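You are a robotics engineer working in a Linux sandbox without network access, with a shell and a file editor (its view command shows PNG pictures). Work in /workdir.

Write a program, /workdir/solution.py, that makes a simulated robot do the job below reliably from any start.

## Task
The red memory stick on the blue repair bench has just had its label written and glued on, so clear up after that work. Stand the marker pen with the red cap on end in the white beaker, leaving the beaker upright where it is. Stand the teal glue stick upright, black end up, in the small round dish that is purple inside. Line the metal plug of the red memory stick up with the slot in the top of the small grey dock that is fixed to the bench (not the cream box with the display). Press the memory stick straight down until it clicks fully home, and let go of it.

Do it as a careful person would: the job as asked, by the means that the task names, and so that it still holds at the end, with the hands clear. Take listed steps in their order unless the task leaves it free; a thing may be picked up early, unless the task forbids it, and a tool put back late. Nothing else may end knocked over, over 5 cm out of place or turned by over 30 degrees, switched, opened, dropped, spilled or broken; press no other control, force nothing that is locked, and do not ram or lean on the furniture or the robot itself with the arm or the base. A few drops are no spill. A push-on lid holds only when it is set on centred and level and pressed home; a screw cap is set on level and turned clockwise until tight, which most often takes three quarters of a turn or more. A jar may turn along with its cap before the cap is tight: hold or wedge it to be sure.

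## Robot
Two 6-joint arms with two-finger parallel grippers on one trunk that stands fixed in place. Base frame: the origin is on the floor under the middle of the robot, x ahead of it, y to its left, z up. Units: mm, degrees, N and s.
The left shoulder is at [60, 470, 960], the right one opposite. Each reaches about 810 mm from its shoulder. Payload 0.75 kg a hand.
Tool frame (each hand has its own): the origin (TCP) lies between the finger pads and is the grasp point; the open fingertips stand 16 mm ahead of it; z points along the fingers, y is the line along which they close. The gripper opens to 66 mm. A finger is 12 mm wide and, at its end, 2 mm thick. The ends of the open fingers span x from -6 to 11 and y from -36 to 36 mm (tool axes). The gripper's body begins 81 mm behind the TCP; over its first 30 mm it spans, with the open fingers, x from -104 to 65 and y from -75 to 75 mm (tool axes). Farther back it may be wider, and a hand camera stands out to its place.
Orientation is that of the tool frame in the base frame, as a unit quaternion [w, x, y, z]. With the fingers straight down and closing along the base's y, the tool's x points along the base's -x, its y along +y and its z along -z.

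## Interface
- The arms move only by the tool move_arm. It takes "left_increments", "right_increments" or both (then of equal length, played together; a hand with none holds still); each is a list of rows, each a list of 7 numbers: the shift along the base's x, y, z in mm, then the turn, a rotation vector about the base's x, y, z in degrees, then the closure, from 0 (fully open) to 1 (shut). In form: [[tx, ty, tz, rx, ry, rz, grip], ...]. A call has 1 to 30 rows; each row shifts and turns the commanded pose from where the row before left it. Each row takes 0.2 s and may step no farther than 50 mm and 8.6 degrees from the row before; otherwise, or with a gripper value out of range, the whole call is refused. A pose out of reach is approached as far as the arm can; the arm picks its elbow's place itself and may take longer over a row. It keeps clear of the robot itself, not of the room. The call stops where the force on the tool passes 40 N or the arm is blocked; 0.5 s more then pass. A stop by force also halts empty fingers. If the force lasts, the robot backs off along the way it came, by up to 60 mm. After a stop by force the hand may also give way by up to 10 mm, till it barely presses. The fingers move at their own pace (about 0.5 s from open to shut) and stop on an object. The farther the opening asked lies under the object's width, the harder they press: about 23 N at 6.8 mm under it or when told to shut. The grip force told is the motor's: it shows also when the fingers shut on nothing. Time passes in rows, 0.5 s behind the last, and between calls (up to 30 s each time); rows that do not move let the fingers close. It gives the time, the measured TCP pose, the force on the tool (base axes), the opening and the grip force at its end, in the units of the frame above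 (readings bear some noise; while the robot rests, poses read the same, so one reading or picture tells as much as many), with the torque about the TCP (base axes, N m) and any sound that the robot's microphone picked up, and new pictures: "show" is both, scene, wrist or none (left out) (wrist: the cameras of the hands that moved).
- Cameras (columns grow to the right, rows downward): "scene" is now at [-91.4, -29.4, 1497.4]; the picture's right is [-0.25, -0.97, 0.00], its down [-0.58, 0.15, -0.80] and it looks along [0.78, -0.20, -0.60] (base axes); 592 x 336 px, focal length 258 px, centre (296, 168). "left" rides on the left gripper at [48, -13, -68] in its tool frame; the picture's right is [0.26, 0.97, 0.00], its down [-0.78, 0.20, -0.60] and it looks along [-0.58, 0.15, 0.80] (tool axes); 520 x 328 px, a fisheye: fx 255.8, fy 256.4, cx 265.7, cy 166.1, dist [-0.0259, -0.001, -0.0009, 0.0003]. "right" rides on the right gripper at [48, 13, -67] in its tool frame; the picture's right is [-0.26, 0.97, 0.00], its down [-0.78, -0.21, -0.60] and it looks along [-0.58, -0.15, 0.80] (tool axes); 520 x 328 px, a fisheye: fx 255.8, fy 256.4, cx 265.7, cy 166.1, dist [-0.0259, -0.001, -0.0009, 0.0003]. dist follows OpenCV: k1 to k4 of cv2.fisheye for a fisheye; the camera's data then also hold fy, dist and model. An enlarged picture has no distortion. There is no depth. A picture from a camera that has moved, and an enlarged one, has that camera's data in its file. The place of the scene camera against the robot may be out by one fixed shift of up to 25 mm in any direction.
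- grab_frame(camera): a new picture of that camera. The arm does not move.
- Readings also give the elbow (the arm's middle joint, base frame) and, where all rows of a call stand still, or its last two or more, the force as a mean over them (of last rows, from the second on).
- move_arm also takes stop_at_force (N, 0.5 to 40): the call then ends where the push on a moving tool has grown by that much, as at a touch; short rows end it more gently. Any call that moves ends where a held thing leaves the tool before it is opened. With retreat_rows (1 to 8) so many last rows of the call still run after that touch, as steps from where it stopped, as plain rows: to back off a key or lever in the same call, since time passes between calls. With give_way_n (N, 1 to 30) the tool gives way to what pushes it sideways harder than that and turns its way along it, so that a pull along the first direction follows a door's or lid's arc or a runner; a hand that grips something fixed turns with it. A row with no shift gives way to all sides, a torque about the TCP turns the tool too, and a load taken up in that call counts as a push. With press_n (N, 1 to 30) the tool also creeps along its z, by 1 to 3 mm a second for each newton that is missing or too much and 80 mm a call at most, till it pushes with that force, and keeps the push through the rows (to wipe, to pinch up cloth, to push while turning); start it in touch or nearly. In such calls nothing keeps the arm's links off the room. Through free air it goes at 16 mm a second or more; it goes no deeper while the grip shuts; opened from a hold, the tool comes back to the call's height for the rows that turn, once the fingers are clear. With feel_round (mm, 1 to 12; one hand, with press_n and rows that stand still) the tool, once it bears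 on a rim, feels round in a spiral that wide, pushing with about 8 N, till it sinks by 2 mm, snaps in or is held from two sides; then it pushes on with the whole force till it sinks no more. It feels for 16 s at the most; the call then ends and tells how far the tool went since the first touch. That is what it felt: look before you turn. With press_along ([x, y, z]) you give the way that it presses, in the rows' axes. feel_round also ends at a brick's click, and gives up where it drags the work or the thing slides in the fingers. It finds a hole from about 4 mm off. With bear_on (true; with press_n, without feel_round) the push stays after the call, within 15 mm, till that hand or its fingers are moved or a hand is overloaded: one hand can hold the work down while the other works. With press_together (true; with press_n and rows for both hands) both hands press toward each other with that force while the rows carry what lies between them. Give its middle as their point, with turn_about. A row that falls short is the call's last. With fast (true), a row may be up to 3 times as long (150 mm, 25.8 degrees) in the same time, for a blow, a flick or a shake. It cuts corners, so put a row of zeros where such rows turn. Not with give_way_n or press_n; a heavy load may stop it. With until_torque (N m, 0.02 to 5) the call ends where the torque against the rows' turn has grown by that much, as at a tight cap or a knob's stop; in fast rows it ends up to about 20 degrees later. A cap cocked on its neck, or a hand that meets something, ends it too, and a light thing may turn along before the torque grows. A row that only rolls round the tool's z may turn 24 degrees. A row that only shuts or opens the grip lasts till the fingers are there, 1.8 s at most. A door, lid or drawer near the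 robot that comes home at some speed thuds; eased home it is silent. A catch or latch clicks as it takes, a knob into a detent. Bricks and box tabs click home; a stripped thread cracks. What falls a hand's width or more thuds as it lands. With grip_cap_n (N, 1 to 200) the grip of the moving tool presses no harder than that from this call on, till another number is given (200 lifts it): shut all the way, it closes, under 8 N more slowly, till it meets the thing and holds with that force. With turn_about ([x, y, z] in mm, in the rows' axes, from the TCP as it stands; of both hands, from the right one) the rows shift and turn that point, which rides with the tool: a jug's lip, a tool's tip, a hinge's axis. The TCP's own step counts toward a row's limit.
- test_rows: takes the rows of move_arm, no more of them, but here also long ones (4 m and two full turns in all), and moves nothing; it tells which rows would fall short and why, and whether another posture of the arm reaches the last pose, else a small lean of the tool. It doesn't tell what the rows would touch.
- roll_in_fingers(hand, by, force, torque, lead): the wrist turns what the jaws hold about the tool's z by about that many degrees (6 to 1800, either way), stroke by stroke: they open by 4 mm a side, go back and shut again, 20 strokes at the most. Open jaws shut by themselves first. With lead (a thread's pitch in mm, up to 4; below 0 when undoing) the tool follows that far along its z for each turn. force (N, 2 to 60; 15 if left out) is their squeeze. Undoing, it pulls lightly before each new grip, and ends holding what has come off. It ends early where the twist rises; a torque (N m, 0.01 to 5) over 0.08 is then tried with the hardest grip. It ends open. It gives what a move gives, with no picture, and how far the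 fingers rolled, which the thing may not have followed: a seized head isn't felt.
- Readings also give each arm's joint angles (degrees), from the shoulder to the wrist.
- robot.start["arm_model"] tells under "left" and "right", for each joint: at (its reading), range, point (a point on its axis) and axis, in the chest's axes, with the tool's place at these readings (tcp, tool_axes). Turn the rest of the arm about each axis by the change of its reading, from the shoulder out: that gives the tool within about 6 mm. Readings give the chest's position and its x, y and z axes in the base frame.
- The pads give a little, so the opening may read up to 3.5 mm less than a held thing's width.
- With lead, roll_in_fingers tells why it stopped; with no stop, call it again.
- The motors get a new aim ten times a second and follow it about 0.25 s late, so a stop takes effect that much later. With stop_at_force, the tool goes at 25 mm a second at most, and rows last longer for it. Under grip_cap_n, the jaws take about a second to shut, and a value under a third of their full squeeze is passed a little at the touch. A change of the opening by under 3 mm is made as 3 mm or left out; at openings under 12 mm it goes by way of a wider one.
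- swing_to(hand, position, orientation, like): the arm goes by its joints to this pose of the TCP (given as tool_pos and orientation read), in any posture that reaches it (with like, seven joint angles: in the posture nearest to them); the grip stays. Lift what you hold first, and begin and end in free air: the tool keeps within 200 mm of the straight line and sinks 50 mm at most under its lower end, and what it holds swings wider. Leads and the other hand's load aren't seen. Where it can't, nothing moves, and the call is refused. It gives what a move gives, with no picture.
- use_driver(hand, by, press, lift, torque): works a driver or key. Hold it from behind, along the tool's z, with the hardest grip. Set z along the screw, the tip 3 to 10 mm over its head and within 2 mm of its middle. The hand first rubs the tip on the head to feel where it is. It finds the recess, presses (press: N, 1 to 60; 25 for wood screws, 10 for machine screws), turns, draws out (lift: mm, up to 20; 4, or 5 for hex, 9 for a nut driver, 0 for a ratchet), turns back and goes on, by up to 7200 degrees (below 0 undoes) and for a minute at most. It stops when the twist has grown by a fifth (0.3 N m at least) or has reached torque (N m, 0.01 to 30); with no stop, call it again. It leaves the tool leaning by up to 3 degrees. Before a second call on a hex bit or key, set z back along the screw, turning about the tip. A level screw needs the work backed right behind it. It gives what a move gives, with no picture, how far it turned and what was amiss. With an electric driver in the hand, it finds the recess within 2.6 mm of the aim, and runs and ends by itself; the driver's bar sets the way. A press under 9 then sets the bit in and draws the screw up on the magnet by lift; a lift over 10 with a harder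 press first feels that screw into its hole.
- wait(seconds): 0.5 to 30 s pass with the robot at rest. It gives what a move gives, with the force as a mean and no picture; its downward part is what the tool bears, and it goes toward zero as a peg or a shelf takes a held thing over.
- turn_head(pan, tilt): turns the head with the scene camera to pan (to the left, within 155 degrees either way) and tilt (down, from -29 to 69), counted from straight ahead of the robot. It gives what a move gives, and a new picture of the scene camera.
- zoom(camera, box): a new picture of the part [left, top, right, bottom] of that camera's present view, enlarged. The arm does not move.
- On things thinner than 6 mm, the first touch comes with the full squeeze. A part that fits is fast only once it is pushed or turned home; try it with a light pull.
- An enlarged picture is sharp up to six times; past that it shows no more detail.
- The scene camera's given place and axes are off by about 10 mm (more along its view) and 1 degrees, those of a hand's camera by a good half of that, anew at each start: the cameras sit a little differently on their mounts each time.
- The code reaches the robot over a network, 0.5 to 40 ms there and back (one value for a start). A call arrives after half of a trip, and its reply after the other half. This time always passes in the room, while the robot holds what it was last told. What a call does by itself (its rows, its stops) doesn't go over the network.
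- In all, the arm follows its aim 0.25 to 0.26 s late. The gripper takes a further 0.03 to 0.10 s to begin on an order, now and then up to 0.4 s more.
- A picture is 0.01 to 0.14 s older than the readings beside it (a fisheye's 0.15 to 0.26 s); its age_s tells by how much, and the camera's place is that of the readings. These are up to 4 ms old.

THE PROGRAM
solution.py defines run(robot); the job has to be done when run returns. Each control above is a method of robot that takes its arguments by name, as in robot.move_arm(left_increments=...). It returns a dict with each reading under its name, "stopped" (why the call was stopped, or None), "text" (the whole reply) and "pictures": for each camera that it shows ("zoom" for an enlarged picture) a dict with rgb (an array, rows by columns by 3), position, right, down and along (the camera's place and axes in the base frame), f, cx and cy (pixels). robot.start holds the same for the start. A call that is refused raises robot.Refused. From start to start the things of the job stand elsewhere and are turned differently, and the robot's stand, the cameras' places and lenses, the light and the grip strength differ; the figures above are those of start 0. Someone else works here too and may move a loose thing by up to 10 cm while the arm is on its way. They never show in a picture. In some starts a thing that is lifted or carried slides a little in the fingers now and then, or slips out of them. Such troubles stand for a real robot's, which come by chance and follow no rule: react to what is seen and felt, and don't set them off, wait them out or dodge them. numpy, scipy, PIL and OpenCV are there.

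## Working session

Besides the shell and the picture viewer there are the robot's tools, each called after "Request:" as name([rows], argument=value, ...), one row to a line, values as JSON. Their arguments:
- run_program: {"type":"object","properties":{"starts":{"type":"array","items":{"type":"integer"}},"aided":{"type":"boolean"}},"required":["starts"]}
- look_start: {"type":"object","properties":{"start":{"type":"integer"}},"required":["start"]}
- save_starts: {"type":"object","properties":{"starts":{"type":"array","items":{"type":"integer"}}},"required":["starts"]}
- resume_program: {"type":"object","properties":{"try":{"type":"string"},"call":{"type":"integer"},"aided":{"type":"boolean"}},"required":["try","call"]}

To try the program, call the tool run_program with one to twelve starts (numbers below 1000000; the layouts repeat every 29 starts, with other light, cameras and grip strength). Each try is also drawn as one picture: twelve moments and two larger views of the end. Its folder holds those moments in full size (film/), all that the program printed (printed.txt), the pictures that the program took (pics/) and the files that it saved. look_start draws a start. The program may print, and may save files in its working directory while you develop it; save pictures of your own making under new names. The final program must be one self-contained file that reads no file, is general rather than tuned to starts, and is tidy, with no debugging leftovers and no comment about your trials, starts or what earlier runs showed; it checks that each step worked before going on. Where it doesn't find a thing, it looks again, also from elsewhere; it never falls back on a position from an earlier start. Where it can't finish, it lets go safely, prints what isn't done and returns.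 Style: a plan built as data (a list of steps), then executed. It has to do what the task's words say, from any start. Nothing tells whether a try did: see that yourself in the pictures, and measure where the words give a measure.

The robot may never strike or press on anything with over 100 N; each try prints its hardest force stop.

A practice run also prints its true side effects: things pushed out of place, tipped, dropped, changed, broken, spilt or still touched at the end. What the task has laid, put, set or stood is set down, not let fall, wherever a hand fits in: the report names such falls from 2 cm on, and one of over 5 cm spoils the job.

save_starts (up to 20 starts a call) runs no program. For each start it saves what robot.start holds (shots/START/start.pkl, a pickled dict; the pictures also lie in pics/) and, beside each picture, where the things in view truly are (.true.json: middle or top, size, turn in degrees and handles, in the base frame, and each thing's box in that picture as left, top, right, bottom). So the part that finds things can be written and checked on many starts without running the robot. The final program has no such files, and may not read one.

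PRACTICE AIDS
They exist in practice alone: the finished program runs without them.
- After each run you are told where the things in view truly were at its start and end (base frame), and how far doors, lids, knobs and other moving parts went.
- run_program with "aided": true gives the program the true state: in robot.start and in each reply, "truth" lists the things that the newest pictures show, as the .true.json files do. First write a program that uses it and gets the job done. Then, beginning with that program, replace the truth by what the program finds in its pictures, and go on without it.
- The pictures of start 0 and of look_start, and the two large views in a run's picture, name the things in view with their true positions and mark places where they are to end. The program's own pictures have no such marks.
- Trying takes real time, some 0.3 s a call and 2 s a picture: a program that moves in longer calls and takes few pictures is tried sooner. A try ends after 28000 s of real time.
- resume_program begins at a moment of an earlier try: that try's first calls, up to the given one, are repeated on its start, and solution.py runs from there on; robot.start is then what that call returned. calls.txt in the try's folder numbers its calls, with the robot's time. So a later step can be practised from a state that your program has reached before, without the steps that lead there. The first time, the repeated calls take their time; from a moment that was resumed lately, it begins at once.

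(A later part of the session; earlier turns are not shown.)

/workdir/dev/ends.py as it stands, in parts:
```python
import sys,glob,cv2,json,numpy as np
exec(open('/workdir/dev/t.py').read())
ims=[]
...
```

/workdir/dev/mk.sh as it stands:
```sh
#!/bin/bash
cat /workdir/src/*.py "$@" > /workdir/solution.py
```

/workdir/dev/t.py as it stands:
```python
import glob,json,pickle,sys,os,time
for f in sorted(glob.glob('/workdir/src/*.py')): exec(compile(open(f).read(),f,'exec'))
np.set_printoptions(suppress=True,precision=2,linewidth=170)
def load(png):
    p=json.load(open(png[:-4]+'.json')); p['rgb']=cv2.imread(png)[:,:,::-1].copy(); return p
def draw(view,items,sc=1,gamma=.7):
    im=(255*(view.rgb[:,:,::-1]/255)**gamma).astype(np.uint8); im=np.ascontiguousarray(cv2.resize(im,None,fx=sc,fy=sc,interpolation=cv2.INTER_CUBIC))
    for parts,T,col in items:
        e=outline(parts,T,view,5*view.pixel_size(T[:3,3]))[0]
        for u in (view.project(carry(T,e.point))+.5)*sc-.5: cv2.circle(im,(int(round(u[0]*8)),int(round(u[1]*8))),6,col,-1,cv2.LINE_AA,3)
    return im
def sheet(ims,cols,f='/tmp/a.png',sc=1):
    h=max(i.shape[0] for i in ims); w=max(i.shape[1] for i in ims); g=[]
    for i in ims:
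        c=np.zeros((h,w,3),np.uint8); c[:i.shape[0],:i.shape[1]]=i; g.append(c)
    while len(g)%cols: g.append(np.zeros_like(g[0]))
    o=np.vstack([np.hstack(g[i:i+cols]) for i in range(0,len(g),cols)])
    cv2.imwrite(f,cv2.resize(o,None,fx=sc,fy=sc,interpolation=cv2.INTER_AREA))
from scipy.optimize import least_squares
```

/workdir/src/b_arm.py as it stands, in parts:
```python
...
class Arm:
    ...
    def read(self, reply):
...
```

View /workdir/runs/047_start152/film.png

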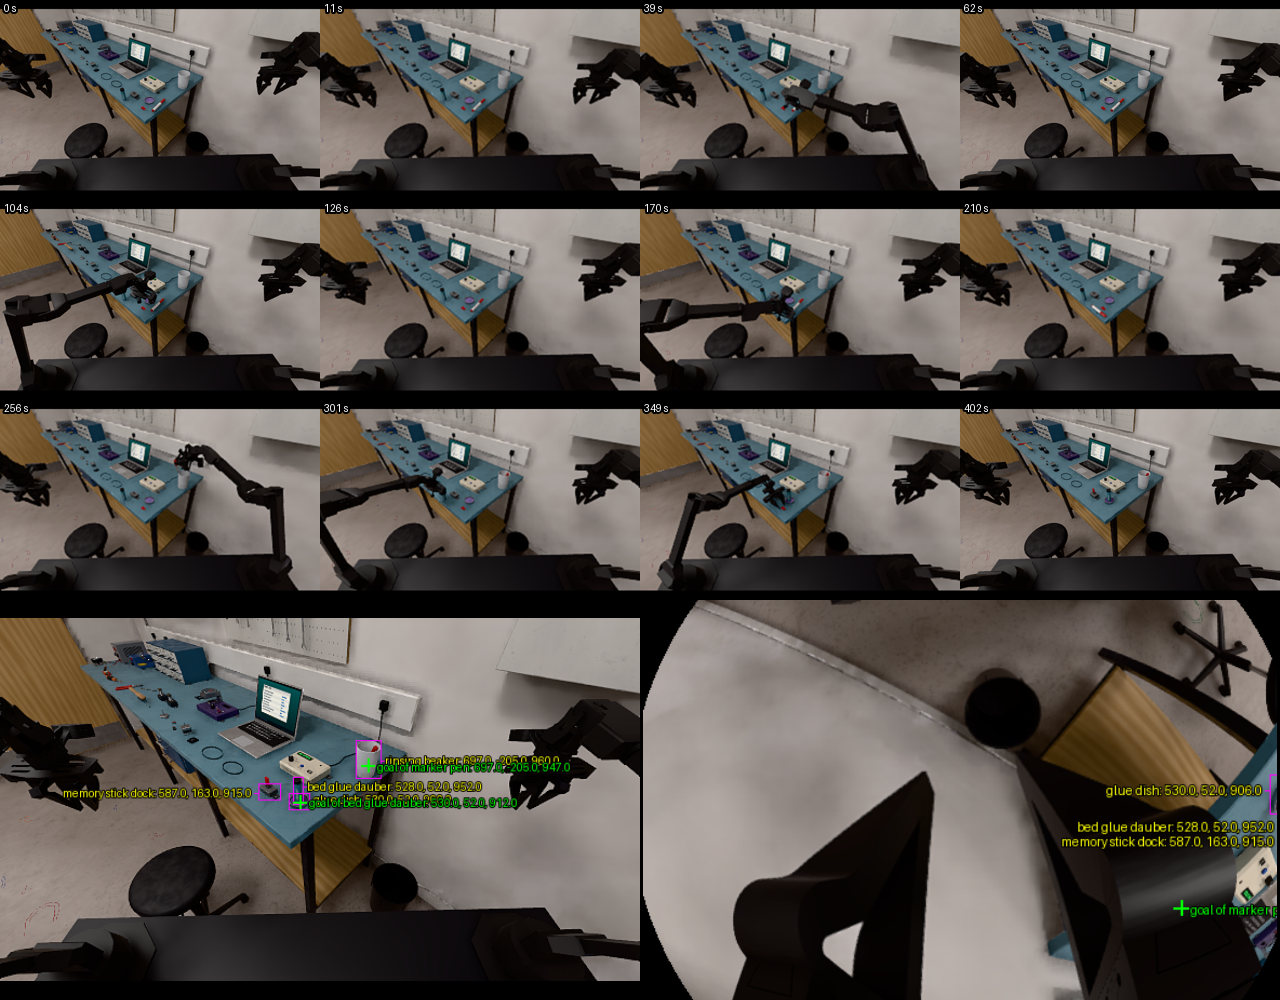

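View /tmp/a.png

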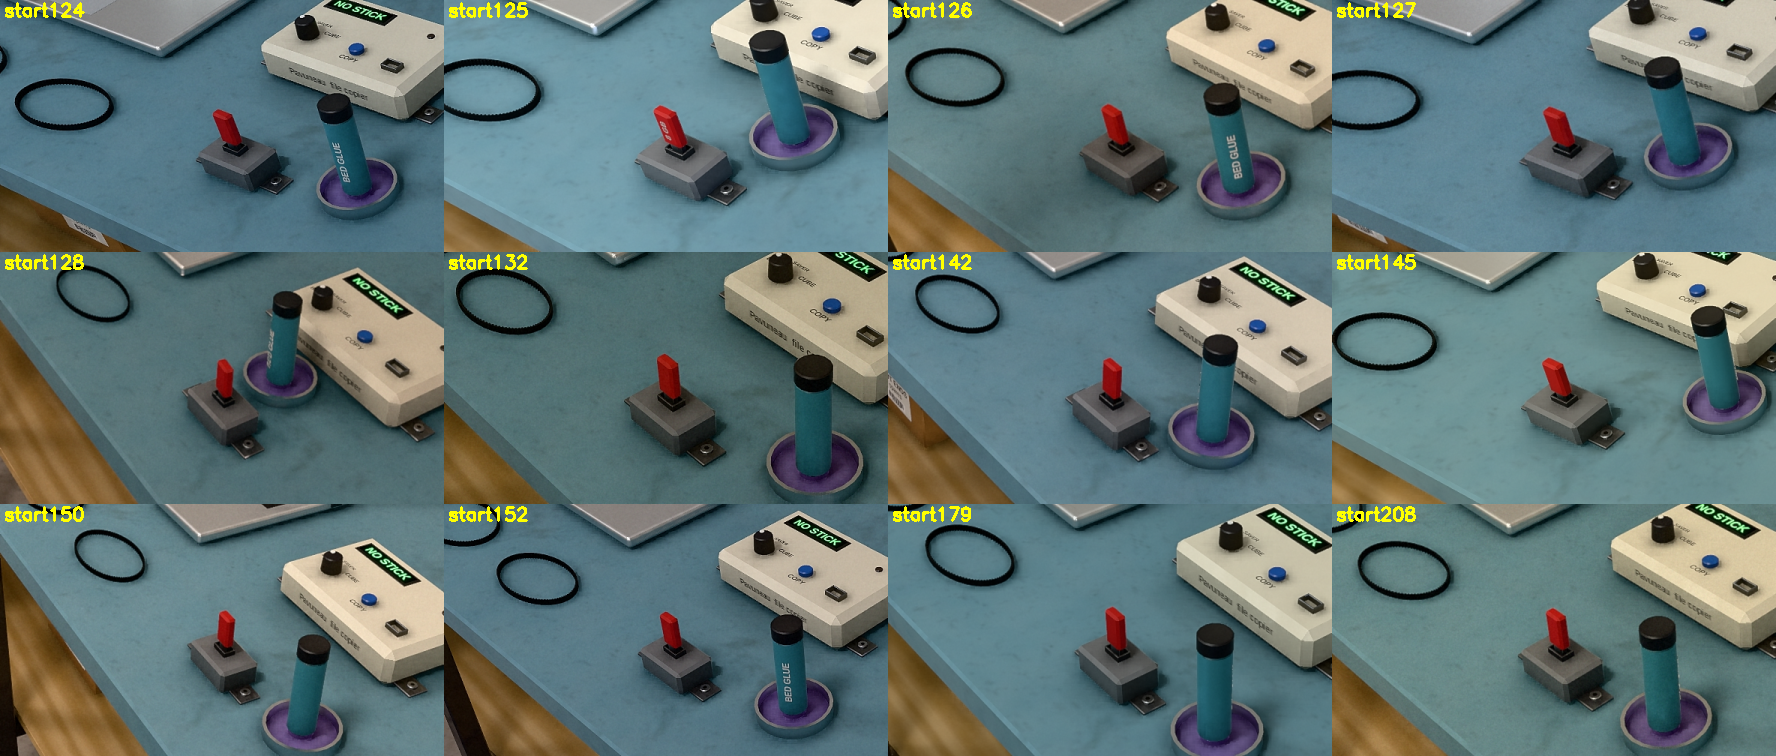

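```bash
cd /workdir; cat dev/vs.py; python3 dev/vs.py 047_start152 251 252 253 254 255 256; cat runs/047_start127/calls.txt | tr '\n' ';' | cut -c1-4000; echo; cat dev/dbg.py
```

```text
import sys,cv2,numpy as np
d=sys.argv[1]; import glob
d=sorted(glob.glob('/workdir/runs/'+d+'*'))[-1] if not d.startswith('/') else d
ims=[cv2.imread(f'{d}/v{int(n):03d}.jpg') for n in sys.argv[2:]]
cols=min(3,len(ims)) if len(ims)!=4 else 2
h=max(i.shape[0] for i in ims); w=max(i.shape[1] for i in ims); g=[]
for i in ims:
    c=np.zeros((h,w,3),np.uint8); c[:i.shape[0],:i.shape[1]]=i; g.append(c)
while len(g)%cols: g.append(np.zeros_like(g[0]))
cv2.imwrite('/tmp/a.png',np.vstack([np.hstack(g[i:i+cols]) for i in range(0,len(g),cols)]))
1 2.3 s move_arm;2 4.0 s move_arm;3 4.0 s grab_frame;4 5.0 s zoom;5 5.5 s grab_frame;6 5.5 s zoom;7 5.9 s zoom;8 6.3 s zoom;9 7.5 s zoom;10 8.0 s zoom;11 8.3 s zoom;12 8.8 s zoom;13 10.4 s zoom;14 11.1 s zoom;15 12.1 s zoom;16 12.8 s zoom;17 13.9 s zoom;18 14.4 s grab_frame;19 27.7 s move_arm;20 27.8 s grab_frame;21 29.9 s zoom;22 30.3 s zoom;23 30.8 s zoom;24 37.7 s move_arm;25 39.0 s move_arm;26 39.1 s zoom;27 41.1 s move_arm;28 42.3 s move_arm;29 42.3 s zoom;30 44.1 s move_arm;31 45.3 s move_arm;32 46.4 s move_arm;33 47.5 s move_arm;34 48.9 s move_arm;35 50.6 s move_arm;36 50.6 s zoom;37 61.5 s move_arm;38 61.5 s zoom;39 62.9 s zoom;40 64.7 s move_arm;41 65.9 s move_arm;42 67.6 s move_arm;43 69.5 s move_arm;44 70.7 s move_arm;45 72.4 s move_arm;46 73.7 s move_arm;47 75.7 s move_arm;48 81.4 s move_arm;49 81.4 s zoom;50 82.0 s zoom;51 82.1 s zoom;52 82.6 s zoom;53 82.9 s zoom;54 83.6 s zoom;55 84.2 s zoom;56 84.4 s zoom;57 84.9 s grab_frame;58 90.5 s move_arm;59 90.5 s grab_frame;60 93.0 s zoom;61 93.7 s zoom;62 96.3 s move_arm;63 103.8 s move_arm;64 105.2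 s move_arm;65 105.2 s zoom;66 107.5 s move_arm;67 108.7 s move_arm;68 108.7 s zoom;69 110.6 s move_arm;70 112.0 s move_arm;71 113.1 s move_arm;72 114.4 s move_arm;73 116.2 s move_arm;74 116.2 s zoom;75 123.3 s move_arm;76 123.3 s zoom;77 125.2 s zoom;78 127.2 s move_arm;79 128.3 s move_arm;80 129.5 s move_arm;81 131.0 s move_arm;82 132.1 s move_arm;83 132.2 s zoom;84 135.0 s move_arm;85 137.0 s move_arm;86 138.7 s move_arm;87 144.2 s move_arm;88 144.2 s zoom;89 144.9 s zoom;90 144.9 s zoom;91 145.5 s zoom;92 146.1 s zoom;93 146.8 s zoom;94 147.0 s zoom;95 147.6 s grab_frame;96 149.4 s move_arm;97 154.8 s move_arm;98 154.9 s grab_frame;99 155.8 s zoom;100 156.4 s zoom;101 158.5 s move_arm;102 160.1 s move_arm;103 160.1 s zoom;104 162.2 s move_arm;105 163.3 s move_arm;106 163.3 s zoom;107 165.4 s move_arm;108 166.5 s move_arm;109 167.6 s move_arm;110 168.8 s move_arm;111 170.5 s move_arm;112 172.2 s move_arm;113 172.2 s zoom;114 183.3 s move_arm;115 184.0 s move_arm;116 184.0 s zoom;117 189.6 s move_arm;118 189.6 s zoom;119 192.5 s move_arm;120 192.5 s zoom;121 197.1 s move_arm;122 198.2 s move_arm;123 198.2 s zoom;124 201.3 s move_arm;125 202.4 s move_arm;126 202.4 s zoom;127 205.6 s move_arm;128 206.7 s move_arm;129 206.7 s zoom;130 210.9 s move_arm;131 210.9 s zoom;132 214.1 s move_arm;133 215.3 s move_arm;134 216.4 s move_arm;135 217.5 s move_arm;136 218.7 s move_arm;137 220.0 s move_arm;138 222.6 s move_arm;139 224.6 s move_arm;140 228.8 s move_arm;141 228.8 s zoom;142 229.5 s zoom;143 229.5 s zoom;144 230.2 s zoom;145 230.8 s zoom;146 231.4 s zoom;


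# ======================= dev logging (not part of the program)
import time,pickle,os,functools,traceback
np.set_printoptions(suppress=True,precision=1,linewidth=170)
_log=None; _depth=[0]; _S={}; _n=[0]
def P(*a):
    global _log
    if _log is None: _log=open('log.txt','w')
    print(' '*_depth[0]+' '.join(str(round(x,2)) if isinstance(x,float) else str(x) for x in a),file=_log,flush=True)
_NAMES={'marker pen':'pen','rinsing beaker':'beaker','bed glue dauber':'glue','glue dish':'dish','memory stick':'stick','memory stick dock':'dock'}
def _nm(x):
    if isinstance(x,(Thing,Arm)): return x.name
    if isinstance(x,str): return x
    if isinstance(x,Grip):
        T=inv(x.hold); return 'grip(%s m%.2f op%.0f at%s z%s x%s)'%(x.arm.name,x.merit,x.opening,T[:3,3],np.round(T[:3,2],2).tolist(),np.round(T[:3,0],2).tolist())
    if hasattr(x,'words'): return x.thing
def _wrap(owner,name,after=None,quiet=False):
    f=owner[name] if isinstance(owner,dict) else getattr(owner,name)
    @functools.wraps(f)
    def g(*a,**k):
        if not quiet: P(name,*[n for n in map(_nm,a) if n],'#%d'%_S.get('calls',0))
        _depth[0]+=1; t=time.process_time()
        try:
            r=f(*a,**k)
            if after: after(r,*a,**k)
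            if time.process_time()-t>3 and name in('best_way','travel','best_seat','find','candidates'): P('cpu',time.process_time()-t)
            return r
        except Trouble as e:
            if not getattr(e,'told',0): P('TROUBLE',e); e.told=1
            raise
        finally: _depth[0]-=1
    if isinstance(owner,dict): owner[name]=g
    else: setattr(owner,name,g)
def _draw(view,items,name):
    im=np.ascontiguousarray((255*(view.rgb[:,:,::-1]/255)**.7).astype(np.uint8))
    for parts,T,col in items:
        e=outline(parts,T,view,6*view.pixel_size(T[:3,3]))[0]
        for u in view.project(carry(T,e.point)).clip(-1e4,1e4): cv2.circle(im,(int(round(u[0]*8)),int(round(u[1]*8))),6,col,-1,cv2.LINE_AA,3)
    _n[0]+=1; cv2.putText(im,'%d %s'%(_n[0],name),(4,14),0,.5,(0,255,255),1)
    cv2.imwrite('v%03d.jpg'%_n[0],im,[1,90]); return _n[0]
def _after_locate(r,parts,guesses,view,*a,**k):
    T,like=r; G=guesses[0]
    n=_draw(view,[(parts,G,(255,128,0))]+([(parts,T,(0,255,0))] if T is not None else []),'%s %.2f'%(parts[0].colour,like))
    if parts[0].colour=='grey' or a[2][1]<1 or like<.75 and like>.4:
        pk=lambda p:(p.colour,p.corners)
        pickle.dump(dict(png=cv2.imencode('.png',view.rgb.astype(np.uint8))[1],camera=view.camera,focal=view.focal,centre=view.centre,dist=view.dist,parts=[pk(p) for p in parts],guesses=guesses,args=a[:3],blockers=[(pk(p),B) for p,B in a[3]],T=T,like=like,truth=_truth(None)),open('v%03d.pkl'%n,'wb'))
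    P('locate v%03d'%n,parts[0].colour,len(parts),'like',float(like),*(('d',T[:3,3]-G[:3,3],rotvec(T[:3,:3]@G[:3,:3].T)) if T is not None else ()))
def _after_line(r,arm,T,*a,**k): P('line err',arm.pose[:3,3]-T[:3,3],rotvec(arm.pose[:3,:3]@T[:3,:3].T),'op',arm.opening,'F',np.array(arm.reply[arm.name+'_force']),'jr %.0f'%joint_room(arm.q))
def _after_bear(r,shop,arm,*a,**k): P('bias',arm.errors)
def _truth(shop):
    tr=_S.get('truth',{})
    return {k:(np.array(v['centre']),v.get('yaw'),v.get('tilt')) for k,v in tr.items()}
class _Spy:
    def __init__(s,robot): s.r=robot; s.start=robot.start; s.Refused=robot.Refused; s._see(robot.start)
    def _see(s,rep):
        for t in rep.get('truth') or []:
            if t['name'] in _NAMES: _S.setdefault('truth',{})[_NAMES[t['name']]]=t
    def __getattr__(s,n):
        def call(**k):
            rep=getattr(s.r,n)(**k); _S['calls']=_S.get('calls',0)+1; s._see(rep)
            for l in rep['text'].split('\n'):
                if any(w in l for w in ('sound','click','thud','heard','stopped','short')): P('TEXT',l[:300])
            return rep
        return call
def _after_hold(r,shop,arm,*a,**k):
    T=inv(arm.hold); P('hold: tool at',T[:3,3],'z',np.round(T[:3,2],2).tolist(),'op',arm.opening,'est',(arm.pose@arm.hold)[:3,3],'true',_truth(shop).get([k for k,v in shop.things.items() if v is arm.held][0]))
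def _after_survey(r,shop,t,*a,**k):
    P('found' if r else 'UNSEEN',None if t.pose is None else (t.pose[:3,3],np.round(t.pose[:3,2],2).tolist()),_truth(shop).get([k for k,v in shop.things.items() if v is t][0]))
_G=globals()
_wrap(_G,'locate',_after_locate,True); _wrap(Arm,'line',_after_line,True); _wrap(Workshop,'take_bearings',_after_bear); _wrap(Workshop,'sight'); _wrap(Workshop,'inspect_hold',_after_hold); _wrap(Workshop,'find',_after_survey); _wrap(Workshop,'turn_head')
_wrap(_G,'best_way',lambda r,*a,**k:P('->',_nm(r)))
_wrap(_G,'best_seat',lambda r,shop,step,arm:P('-> m%.2f'%r.merit,'tool z',np.round((shop.things[step.into].pose@r.final@inv(arm.hold))[:3,2],2).tolist(),'x',np.round((shop.things[step.into].pose@r.final@inv(arm.hold))[:3,0],2).tolist()))
_wrap(_G,'travel',lambda r,shop,arm,goal:P('q',arm.q,'err',arm.q-goal,'op',arm.opening))
for _f in ('clear_hands','examine','look_at','set_down','look_over','pick','let_go','sink_in','stand_on','plug_in','relocate','recover','carry_out','bring_over','line_up','press_home','lower'):
    if _f in _G: _wrap(_G,_f)
_wrap(Workshop,'watch')
_wrap(_G,'plug_offset',lambda r,*a:P('offset',r))
_send=Arm.send
def _s(arm,commands,**k):
    _send(arm,commands,**k)
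    if _S.get('press'): P('push at',arm.pose[:3,3],'F',np.array(arm.reply[arm.name+'_force']),_truth(None).get('stick'))
Arm.send=_s
_press=press_home
def press_home(*a):
    _S['press']=1
    try: return _press(*a)
    finally: _S['press']=0
_wrap(_G,'review',lambda r,*a:P('STATES',list(r.values())))
_lk=likeness
_cal=Workshop.calibrate
def _c(shop,arm,view):
    _cal0=lambda shop,arm,view:_cal(arm,view)
    got=[]
    _G['likeness']=lambda *a:got.append(_lk(*a)) or got[-1]
    try: _cal0(shop,arm,view)
    finally: _G['likeness']=_lk; P('calib',[round(g.like,2) for g in got],None if arm.mount is None else (arm.mount[:3,3],rotvec(arm.mount[:3,:3])))
Workshop.calibrate=_c
_co=carry_out
def carry_out(shop,step,*a):
    if not os.path.exists('start.pkl'): pickle.dump(shop.robot.start,open('start.pkl','wb'))
    _dump(shop,'st%d.pkl'%_S['calls']); return _co(shop,step,*a)
_wrap(_G,'better_place',lambda r,*a:P('->',_nm(r[0]),None if r[1] is None else (r[1][:3,3],heading(r[1][:3,2]))))
_run=run
def run(robot):
    try: _run(_Spy(robot))
    except Exception: P(traceback.format_exc()); raise
    finally: P('END calls',_S.get('calls'),'cpu',time.process_time(),'stick',_truth(None).get('stick'))
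def _dump(shop,name):
    key={id(t):k for k,t in shop.things.items()}
    pickle.dump(dict(arms={n:{k:(key.get(id(v)) if k=='held' else v) for k,v in a.__dict__.items() if k not in('robot','reply')} for n,a in shop.arms.items()},
        things={k:(t.pose,key.get(id(t.inside))) for k,t in shop.things.items()},shop={k:v for k,v in shop.__dict__.items() if k in('head_fix','head_given')}),open(name,'wb'))
def _restore(robot,start,path):
    now=robot.start; robot.start=pickle.load(open('/workdir/shots/%d/start.pkl'%start,'rb')) if os.path.exists('/workdir/shots/%d/start.pkl'%start) else pickle.load(open(os.path.dirname(path)+'/start.pkl','rb'))
    shop=Workshop(robot); s=pickle.load(open(path,'rb'))
    for n,d in s['arms'].items():
        a=shop.arms[n]; a.__dict__.update(d); a.held=shop.things.get(a.held)
        if n+'_tool_pos' in now: a.read(now)
    for k,(T,i) in s['things'].items(): shop.things[k].pose=T; shop.things[k].inside=shop.things.get(i)
    shop.__dict__.update(s['shop']); return shop[ WARN:0@0.015] global loadsave.cpp:275 findDecoder imread_('/workdir/runs/047_start152/v251.jpg'): can't open/read file: check file path/integrity
[ WARN:0@0.015] global loadsave.cpp:275 findDecoder imread_('/workdir/runs/047_start152/v252.jpg'): can't open/read file: check file path/integrity
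[ WARN:0@0.015] global loadsave.cpp:275 findDecoder imread_('/workdir/runs/047_start152/v253.jpg'): can't open/read file: check file path/integrity
[ WARN:0@0.015] global loadsave.cpp:275 findDecoder imread_('/workdir/runs/047_start152/v254.jpg'): can't open/read file: check file path/integrity
[ WARN:0@0.016] global loadsave.cpp:275 findDecoder imread_('/workdir/runs/047_start152/v255.jpg'): can't open/read file: check file path/integrity
[ WARN:0@0.016] global loadsave.cpp:275 findDecoder imread_('/workdir/runs/047_start152/v256.jpg'): can't open/read file: check file path/integrity
Traceback (most recent call last):
  File "/workdir/dev/vs.py", line 6, in <module>
    h=max(i.shape[0] for i in ims); w=max(i.shape[1] for i in ims); g=[]
  File "/workdir/dev/vs.py", line 6, in <genexpr>
    h=max(i.shape[0] for i in ims); w=max(i.shape[1] for i in ims); g=[]
          ^^^^^^^
AttributeError: 'NoneType' object has no attribute 'shape'
```

View /tmp/a.png

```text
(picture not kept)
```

```bash
cd /workdir; cp solution.py /tmp/final_047.py; md5sum solution.py runs/047_start152/solution.py; python3 - <<'E'
import cv2,glob,numpy as np
exec(open('/workdir/dev/t.py').read())
ims=[]
for n in (251,252):
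    im=cv2.imread(f'/workdir/runs/047_start152/pics/{n}_zoom.png'); ims.append(cv2.resize(im,(600,int(600*im.shape[0]/im.shape[1]))))
for f in sorted(glob.glob('/workdir/runs/047_start152/film/*'))[2:8]:
    im=cv2.imread(f); h,w=im.shape[:2]; im=im[int(h*.28):int(h*.68),int(w*.33):int(w*.73)]
    im=cv2.resize(im,(600,340),interpolation=cv2.INTER_CUBIC); cv2.putText(im,f.split('/')[-1],(4,16),0,.6,(0,255,255),2); ims.append(im)
sheet(ims,3)
E
cat > solution.py <<'E'
def run(robot):
    print(robot.start["text"])
E
```

```text
b62bc34268c13a752485d66d75e43782  solution.py
b62bc34268c13a752485d66d75e43782  runs/047_start152/solution.py
```

View /tmp/a.png

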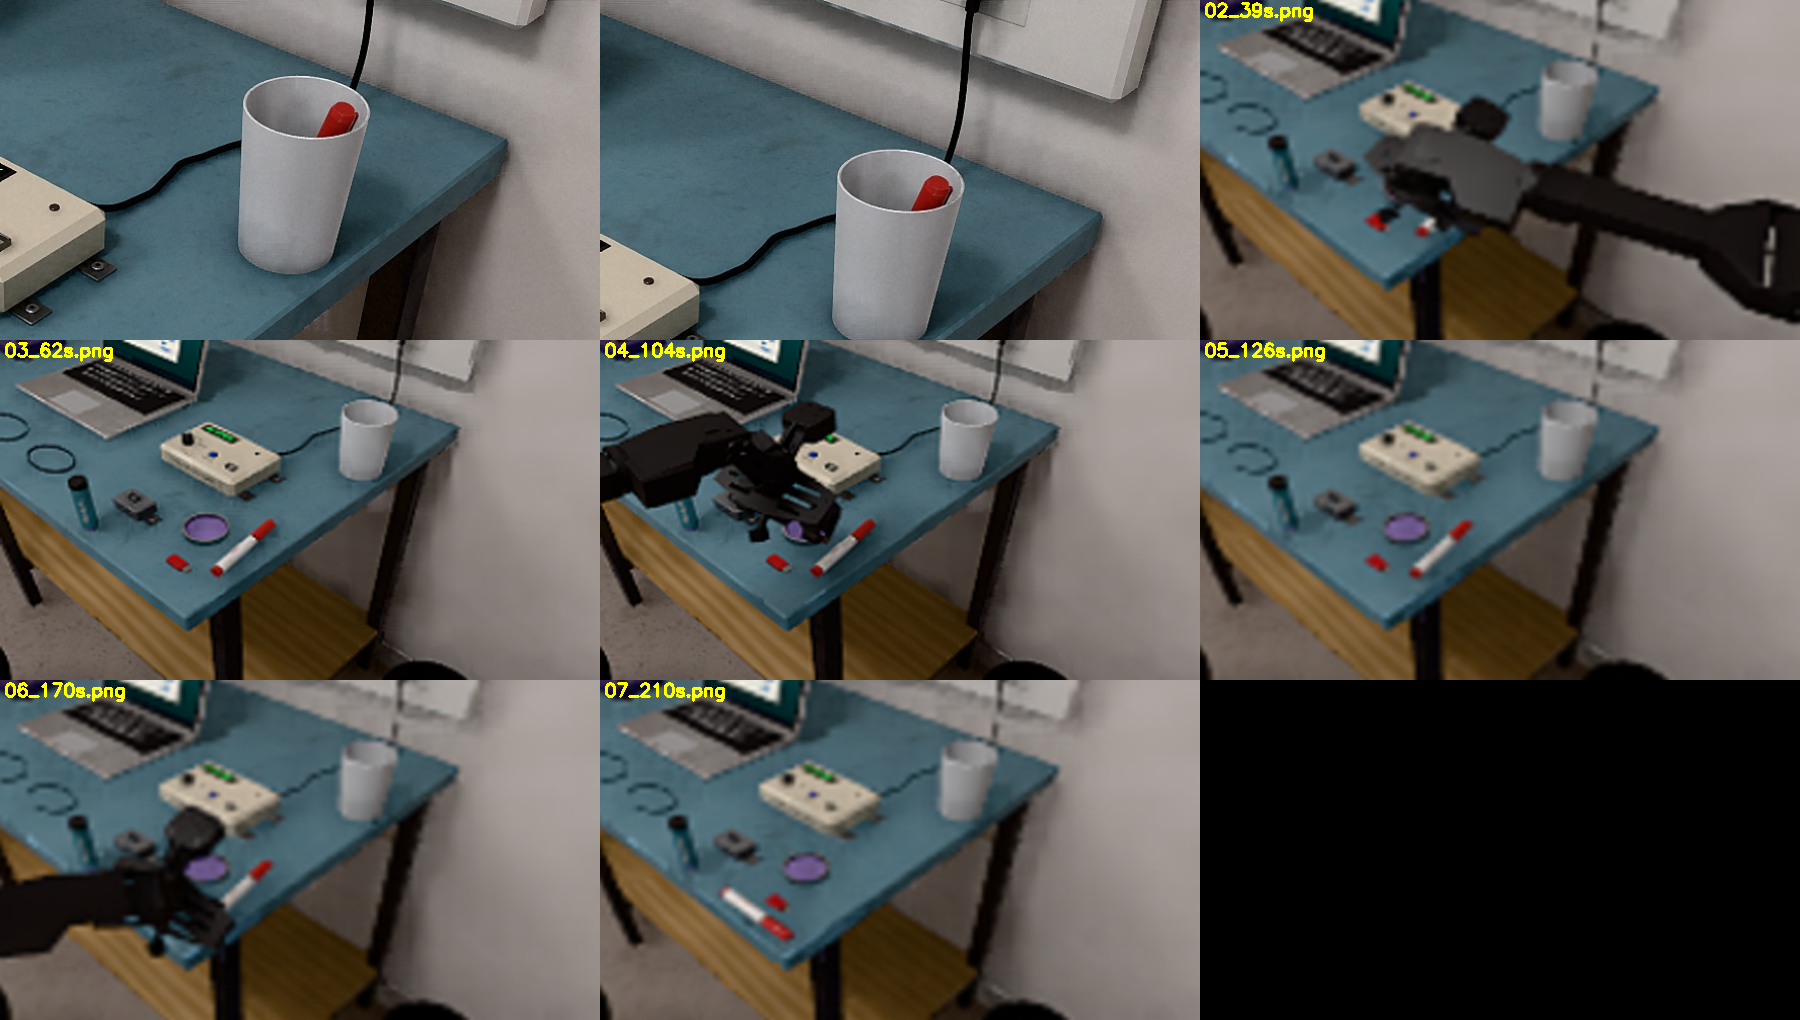

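Request:
resume_program(try="047_start127", call=114)

```text
start 127: the program ran to its end; ended at 183 s after 0 calls; force stops 1, the hardest at 40 N; side effects: blank stick is still touched; picture: runs/048_start127/film.png
truly, at the start (base frame, mm): marker pen middle [479.0, -91.0, 909.0], turned -24.0 degrees; rinsing beaker middle [657.0, -207.0, 960.0], turned 42.0 degrees; bed glue dauber middle [489.0, 110.0, 949.0], turned 40.0 degrees; glue dish middle [572.0, 2.0, 906.0], turned -171.0 degrees; memory stick dock middle [587.0, 92.0, 915.0], turned -135.0 degrees
truly, at the end (base frame, mm): marker pen middle [655.0, -208.0, 971.0], turned 35.0 degrees; rinsing beaker middle [657.0, -207.0, 960.0], turned 42.0 degrees; bed glue dauber middle [570.0, 6.0, 952.0], turned -5.0 degrees; glue dish middle [572.0, 2.0, 906.0], turned -171.0 degrees; memory stick dock middle [587.0, 92.0, 915.0], turned -135.0 degrees; memory stick middle [572.0, 124.0, 954.0], turned 38.0 degrees; writer file dial middle [732.0, 18.0, 950.0], turned to 0.0 degrees (shut 0.0, open 120.0); timing belt middle [742.0, 262.0, 903.0], turned -133.0 degrees; timing belt middle [863.0, 382.0, 903.0], turned -135.0 degrees; laptop middle [992.0, 210.0, 908.0], turned -135.0 degrees
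truly, parts that move: writer file dial turns from 0 (shut) to 120 (open) degrees: 0 at the start, 0 to 0 on the way, 0 at the end
t: 183.3
left_tool_pos: [563.7, 141.9, 980.3]
left_orientation: [0.461, 0.388, 0.758, -0.249]
left_force: [19.0, -7.2, -5.3]
left_torque: [-0.09, 0.1, -0.47]
left_opening: 17.1
left_gripper_force: 23.8
left_joint angles: [24.2, 23.9, 0.0, 93.8, 84.4, 27.8, -97.8]
left_elbow: [221.0, 397.9, 1210.0]
right_tool_pos: [284.5, -463.5, 1123.8]
right_orientation: [0.021, -0.019, 0.999, 0.019]
right_force: [0.0, 0.4, -0.6]
right_torque: [0.03, 0.02, 0.0]
right_opening: 30.8
right_gripper_force: 0.0
right_joint angles: [-0.5, -25.6, 0.0, 102.8, 2.4, 100.6, -2.1]
right_elbow: [-16.1, -469.1, 1256.2]
left joints allow a turn about the tool's z of: [70.0, -270.0]
chest position: [0.2, 0.1, 960.0]
chest axes: [[1.0, 0.0, 0.0], [0.0, 1.0, 0.0], [0.0, 0.0, 1.0]]
head pan, tilt: [-20.1, 42.0]
stops so far: 1, the hardest at 40 N
```

```bash
cd /workdir; cat > solution.py <<'E'
def run(robot):
    print("\n".join(l for l in robot.start["text"].split("\n") if any(w in l for w in ("stop", "force", "joint angles", "tool_pos"))))
E
```

```text
(no output)
```

Request:
resume_program(try="047_start127", call=48)

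```text
start 127: the program ran to its end; ended at 81 s after 0 calls; force stops 0; side effects: none; picture: runs/049_start127/film.png
truly, at the start (base frame, mm): marker pen middle [479.0, -91.0, 909.0], turned -24.0 degrees; rinsing beaker middle [657.0, -207.0, 960.0], turned 42.0 degrees; bed glue dauber middle [489.0, 110.0, 949.0], turned 40.0 degrees; glue dish middle [572.0, 2.0, 906.0], turned -171.0 degrees; memory stick dock middle [587.0, 92.0, 915.0], turned -135.0 degrees
truly, at the end (base frame, mm): marker pen middle [655.0, -208.0, 971.0], turned 35.0 degrees; rinsing beaker middle [657.0, -207.0, 960.0], turned 42.0 degrees; bed glue dauber middle [489.0, 110.0, 949.0], turned 40.0 degrees; glue dish middle [572.0, 2.0, 906.0], turned -171.0 degrees; memory stick dock middle [587.0, 92.0, 915.0], turned -135.0 degrees
truly, parts that move: writer file dial turns from 0 (shut) to 120 (open) degrees: 0 at the start, 0 to 0 on the way, 0 at the end
left_tool_pos: [286.4, 468.2, 1115.3]
left_force: [1.4, 1.0, -0.6]
left_mean force: [1.45, -0.08, 0.13]
left_gripper_force: 0.0
left_joint angles: [0.3, -24.3, 0.0, 103.4, 0.2, 100.7, 0.3]
right_tool_pos: [287.5, -462.7, 1124.1]
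right_force: [12.1, 1.7, 7.6]
right_mean force: [11.03, 0.95, 7.11]
right_gripper_force: 0.1
right_joint angles: [-0.3, -24.9, 0.0, 102.2, 2.5, 100.6, -2.0]
```

Request:
resume_program(try="047_start127", call=96)

```text
start 127: the program ran to its end; ended at 149 s after 0 calls; force stops 1, the hardest at 40 N; side effects: none; picture: runs/050_start127/film.png
truly, at the start (base frame, mm): marker pen middle [479.0, -91.0, 909.0], turned -24.0 degrees; rinsing beaker middle [657.0, -207.0, 960.0], turned 42.0 degrees; bed glue dauber middle [489.0, 110.0, 949.0], turned 40.0 degrees; glue dish middle [572.0, 2.0, 906.0], turned -171.0 degrees; memory stick dock middle [587.0, 92.0, 915.0], turned -135.0 degrees
truly, at the end (base frame, mm): marker pen middle [655.0, -208.0, 971.0], turned 35.0 degrees; rinsing beaker middle [657.0, -207.0, 960.0], turned 42.0 degrees; bed glue dauber middle [570.0, 6.0, 952.0], turned -5.0 degrees; glue dish middle [572.0, 2.0, 906.0], turned -171.0 degrees; memory stick dock middle [587.0, 92.0, 915.0], turned -135.0 degrees
truly, parts that move: writer file dial turns from 0 (shut) to 120 (open) degrees: 0 at the start, 0 to 0 on the way, 0 at the end; writer copy button slides from 0 (shut) to 3 (open) mm: -0 at the start, -0 to -0 on the way, -0 at the end
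left_tool_pos: [282.8, 469.6, 1132.3]
left_force: [9.9, 1.3, 4.2]
left_mean force: [10.28, -0.09, 5.33]
left_gripper_force: 0.0
left_joint angles: [0.3, -24.8, 0.0, 100.4, -0.3, 103.3, 0.5]
right_tool_pos: [284.5, -463.7, 1123.6]
right_force: [1.8, 0.5, 1.0]
right_mean force: [1.03, -0.05, 0.5]
right_gripper_force: 0.1
right_joint angles: [-0.5, -25.6, 0.0, 102.7, 2.4, 100.6, -2.1]
stops so far: 1, the hardest at 40 N
```

Request:
resume_program(try="047_start127", call=85)

```text
start 127: the program ran to its end; ended at 137 s after 0 calls; force stops 1, the hardest at 40 N; side effects: none; picture: runs/051_start127/film.png
truly, at the start (base frame, mm): marker pen middle [479.0, -91.0, 909.0], turned -24.0 degrees; rinsing beaker middle [657.0, -207.0, 960.0], turned 42.0 degrees; bed glue dauber middle [489.0, 110.0, 949.0], turned 40.0 degrees; glue dish middle [572.0, 2.0, 906.0], turned -171.0 degrees; memory stick dock middle [587.0, 92.0, 915.0], turned -135.0 degrees
truly, at the end (base frame, mm): marker pen middle [655.0, -208.0, 971.0], turned 35.0 degrees; rinsing beaker middle [657.0, -207.0, 960.0], turned 42.0 degrees; bed glue dauber middle [570.0, 6.0, 952.0], turned -5.0 degrees; glue dish middle [572.0, 2.0, 906.0], turned -171.0 degrees; memory stick dock middle [587.0, 92.0, 915.0], turned -135.0 degrees; memory stick middle [453.0, 14.0, 904.0], turned 135.0 degrees; timing belt middle [742.0, 262.0, 903.0], turned -133.0 degrees; memory stick writer cord middle [841.0, -275.0, 932.0]
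truly, parts that move: writer file dial turns from 0 (shut) to 120 (open) degrees: 0 at the start, 0 to 0 on the way, 0 at the end; writer copy button slides from 0 (shut) to 3 (open) mm: -0 at the start, -0 to -0 on the way, -0 at the end
left_tool_pos: [569.4, 3.9, 1031.0]
left_force: [-26.6, 25.1, -10.7]
left_mean force: [-25.44, 23.03, -9.35]
left_gripper_force: 0.0
left_joint angles: [41.6, 44.0, 0.0, 39.0, 3.7, 52.0, -6.0]
right_tool_pos: [284.5, -463.7, 1123.6]
right_force: [2.3, 0.5, 1.9]
right_mean force: [1.58, -0.08, 1.38]
right_gripper_force: 0.1
right_joint angles: [-0.5, -25.5, 0.0, 102.7, 2.4, 100.7, -2.1]
stops so far: 1, the hardest at 40 N
```

Request:
resume_program(try="047_start127", call=84)

```text
start 127: the program ran to its end; ended at 135 s after 0 calls; force stops 1, the hardest at 40 N; side effects: none; picture: runs/052_start127/film.png
truly, at the start (base frame, mm): marker pen middle [479.0, -91.0, 909.0], turned -24.0 degrees; rinsing beaker middle [657.0, -207.0, 960.0], turned 42.0 degrees; bed glue dauber middle [489.0, 110.0, 949.0], turned 40.0 degrees; glue dish middle [572.0, 2.0, 906.0], turned -171.0 degrees; memory stick dock middle [587.0, 92.0, 915.0], turned -135.0 degrees
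truly, at the end (base frame, mm): marker pen middle [655.0, -208.0, 971.0], turned 35.0 degrees; rinsing beaker middle [657.0, -207.0, 960.0], turned 42.0 degrees; bed glue dauber middle [570.0, 6.0, 952.0], turned -5.0 degrees; glue dish middle [572.0, 2.0, 906.0], turned -171.0 degrees; memory stick dock middle [587.0, 92.0, 915.0], turned -135.0 degrees; memory stick middle [453.0, 14.0, 904.0], turned 135.0 degrees; writer file dial middle [732.0, 18.0, 950.0], turned to 0.0 degrees (shut 0.0, open 120.0); memory stick writer cord middle [841.0, -275.0, 932.0]
truly, parts that move: writer file dial turns from 0 (shut) to 120 (open) degrees: 0 at the start, 0 to 0 on the way, 0 at the end; writer copy button slides from 0 (shut) to 3 (open) mm: -0 at the start, -0 to -0 on the way, -0 at the end
left_tool_pos: [570.3, 4.3, 971.8]
left_force: [-20.4, 19.5, -6.7]
left_mean force: [-18.14, 16.23, -4.84]
left_gripper_force: 0.0
left_joint angles: [41.6, 44.1, 0.0, 49.7, 3.8, 41.8, -6.6]
right_tool_pos: [284.4, -463.7, 1123.6]
right_force: [2.4, 0.5, 2.2]
right_mean force: [1.74, -0.04, 1.72]
right_gripper_force: 0.1
right_joint angles: [-0.5, -25.5, 0.0, 102.7, 2.4, 100.7, -2.1]
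stops so far: 1, the hardest at 40 N
```

View /workdir/runs/051_start127/film.png

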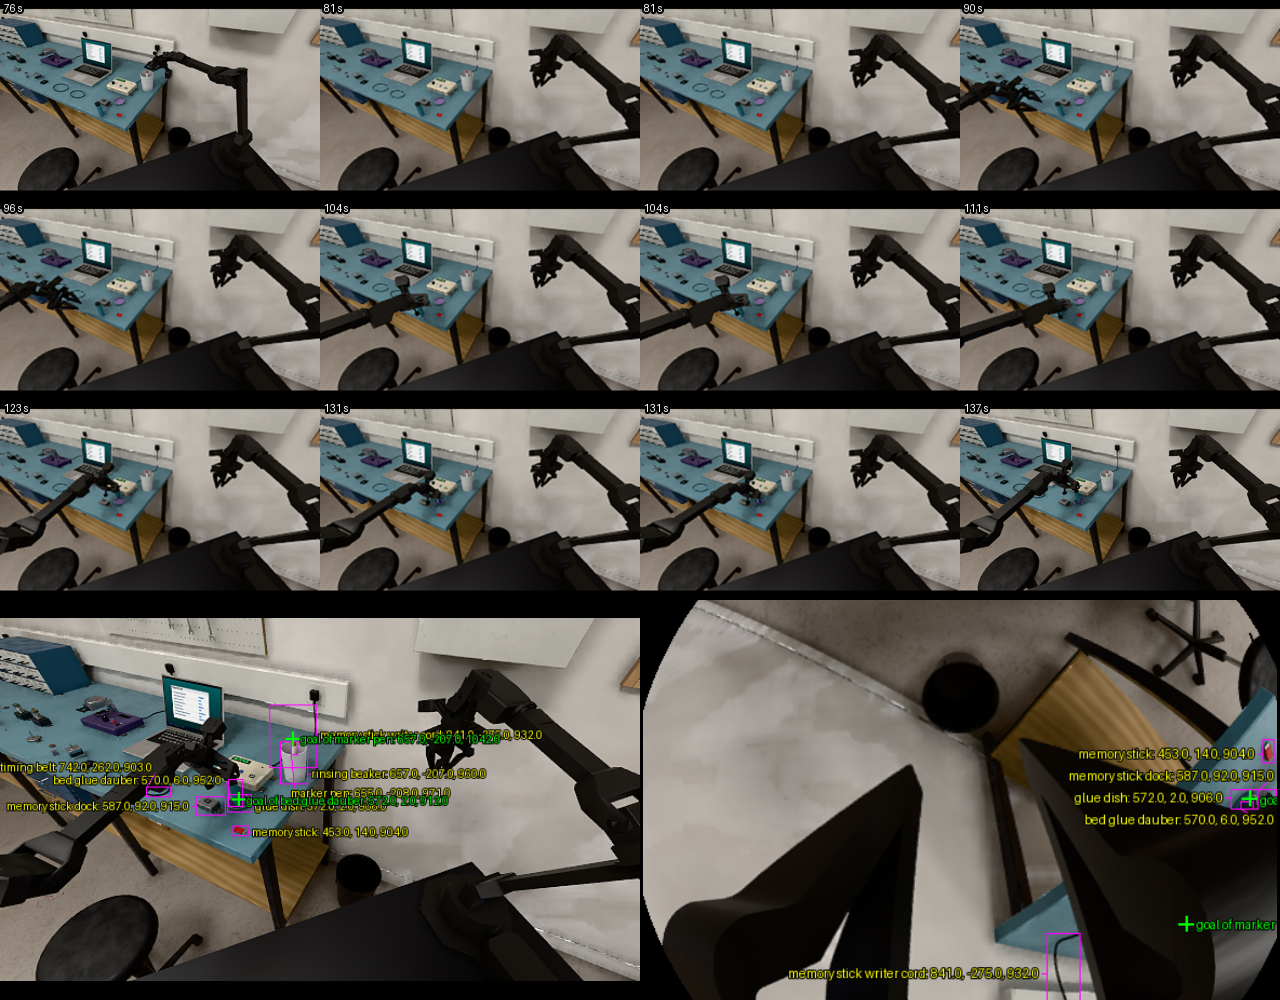

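Request:
resume_program(try="047_start127", call=75)

```text
start 127: the program ran to its end; ended at 123 s after 0 calls; force stops 0; side effects: glue stick is still touched; picture: runs/053_start127/film.png
truly, at the start (base frame, mm): marker pen middle [479.0, -91.0, 909.0], turned -24.0 degrees; rinsing beaker middle [657.0, -207.0, 960.0], turned 42.0 degrees; bed glue dauber middle [489.0, 110.0, 949.0], turned 40.0 degrees; glue dish middle [572.0, 2.0, 906.0], turned -171.0 degrees; memory stick dock middle [587.0, 92.0, 915.0], turned -135.0 degrees
truly, at the end (base frame, mm): marker pen middle [655.0, -208.0, 971.0], turned 35.0 degrees; rinsing beaker middle [657.0, -207.0, 960.0], turned 42.0 degrees; bed glue dauber middle [573.0, 2.0, 996.0], turned -6.0 degrees; glue dish middle [572.0, 2.0, 906.0], turned -171.0 degrees; memory stick dock middle [587.0, 92.0, 915.0], turned -135.0 degrees; memory stick middle [453.0, 14.0, 904.0], turned 135.0 degrees; memory stick writer cord middle [841.0, -275.0, 932.0]
truly, parts that move: writer file dial turns from 0 (shut) to 120 (open) degrees: 0 at the start, 0 to 0 on the way, 0 at the end; writer copy button slides from 0 (shut) to 3 (open) mm: -0 at the start, -0 to -0 on the way, -0 at the end
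left_tool_pos: [572.6, 2.4, 1010.9]
left_force: [-26.5, 23.1, -8.3]
left_mean force: [-25.22, 21.17, -6.99]
left_gripper_force: 24.0
left_joint angles: [41.3, 45.6, 0.0, 39.4, 4.9, 51.0, -7.2]
right_tool_pos: [284.5, -463.6, 1123.8]
right_force: [3.5, 0.6, 1.0]
right_mean force: [2.72, 0.02, 0.39]
right_gripper_force: 0.1
right_joint angles: [-0.4, -25.5, 0.0, 102.6, 2.4, 100.8, -2.1]
```

Request:
resume_program(try="047_start127", call=78)

```text
start 127: the program ran to its end; ended at 127 s after 0 calls; force stops 1, the hardest at 40 N; side effects: glue stick is still touched; picture: runs/054_start127/film.png
truly, at the start (base frame, mm): marker pen middle [479.0, -91.0, 909.0], turned -24.0 degrees; rinsing beaker middle [657.0, -207.0, 960.0], turned 42.0 degrees; bed glue dauber middle [489.0, 110.0, 949.0], turned 40.0 degrees; glue dish middle [572.0, 2.0, 906.0], turned -171.0 degrees; memory stick dock middle [587.0, 92.0, 915.0], turned -135.0 degrees
truly, at the end (base frame, mm): marker pen middle [655.0, -208.0, 971.0], turned 35.0 degrees; rinsing beaker middle [657.0, -207.0, 960.0], turned 42.0 degrees; bed glue dauber middle [571.0, 3.0, 973.0], turned -5.0 degrees; glue dish middle [572.0, 2.0, 906.0], turned -171.0 degrees; memory stick dock middle [587.0, 92.0, 915.0], turned -135.0 degrees; writer copy button middle [688.0, -26.0, 944.0], slid to -0.0 (shut 0.0, open 3.0); memory stick middle [453.0, 14.0, 904.0], turned 135.0 degrees; timing belt middle [742.0, 262.0, 903.0], turned -133.0 degrees; memory stick writer cord middle [841.0, -275.0, 932.0]
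truly, parts that move: writer copy button slides from 0 (shut) to 3 (open) mm: -0 at the start, -0 to -0 on the way, -0 at the end; writer file dial turns from 0 (shut) to 120 (open) degrees: 0 at the start, 0 to 0 on the way, 0 at the end
left_tool_pos: [571.0, 2.7, 987.8]
left_force: [-21.4, 19.9, -8.8]
left_mean force: [29.15, -24.82, 3.93]
left_gripper_force: 24.0
left_joint angles: [41.6, 45.7, 0.0, 43.0, 4.0, 48.3, -6.5]
right_tool_pos: [284.4, -463.6, 1123.9]
right_force: [3.3, 0.5, 3.8]
right_mean force: [2.42, -0.15, 0.19]
right_gripper_force: 0.1
right_joint angles: [-0.4, -25.5, 0.0, 102.6, 2.4, 100.8, -2.1]
stops so far: 1, the hardest at 40 N
stopped in row 4 (left hand): the force on the tool passed its limit at 40 N (the readings are from after the stop); the commanded pose is now the measured one
```

```bash
cd /workdir; dev/mk.sh; md5sum solution.py /tmp/final_047.py
```

```text
b62bc34268c13a752485d66d75e43782  solution.py
b62bc34268c13a752485d66d75e43782  /tmp/final_047.py
```

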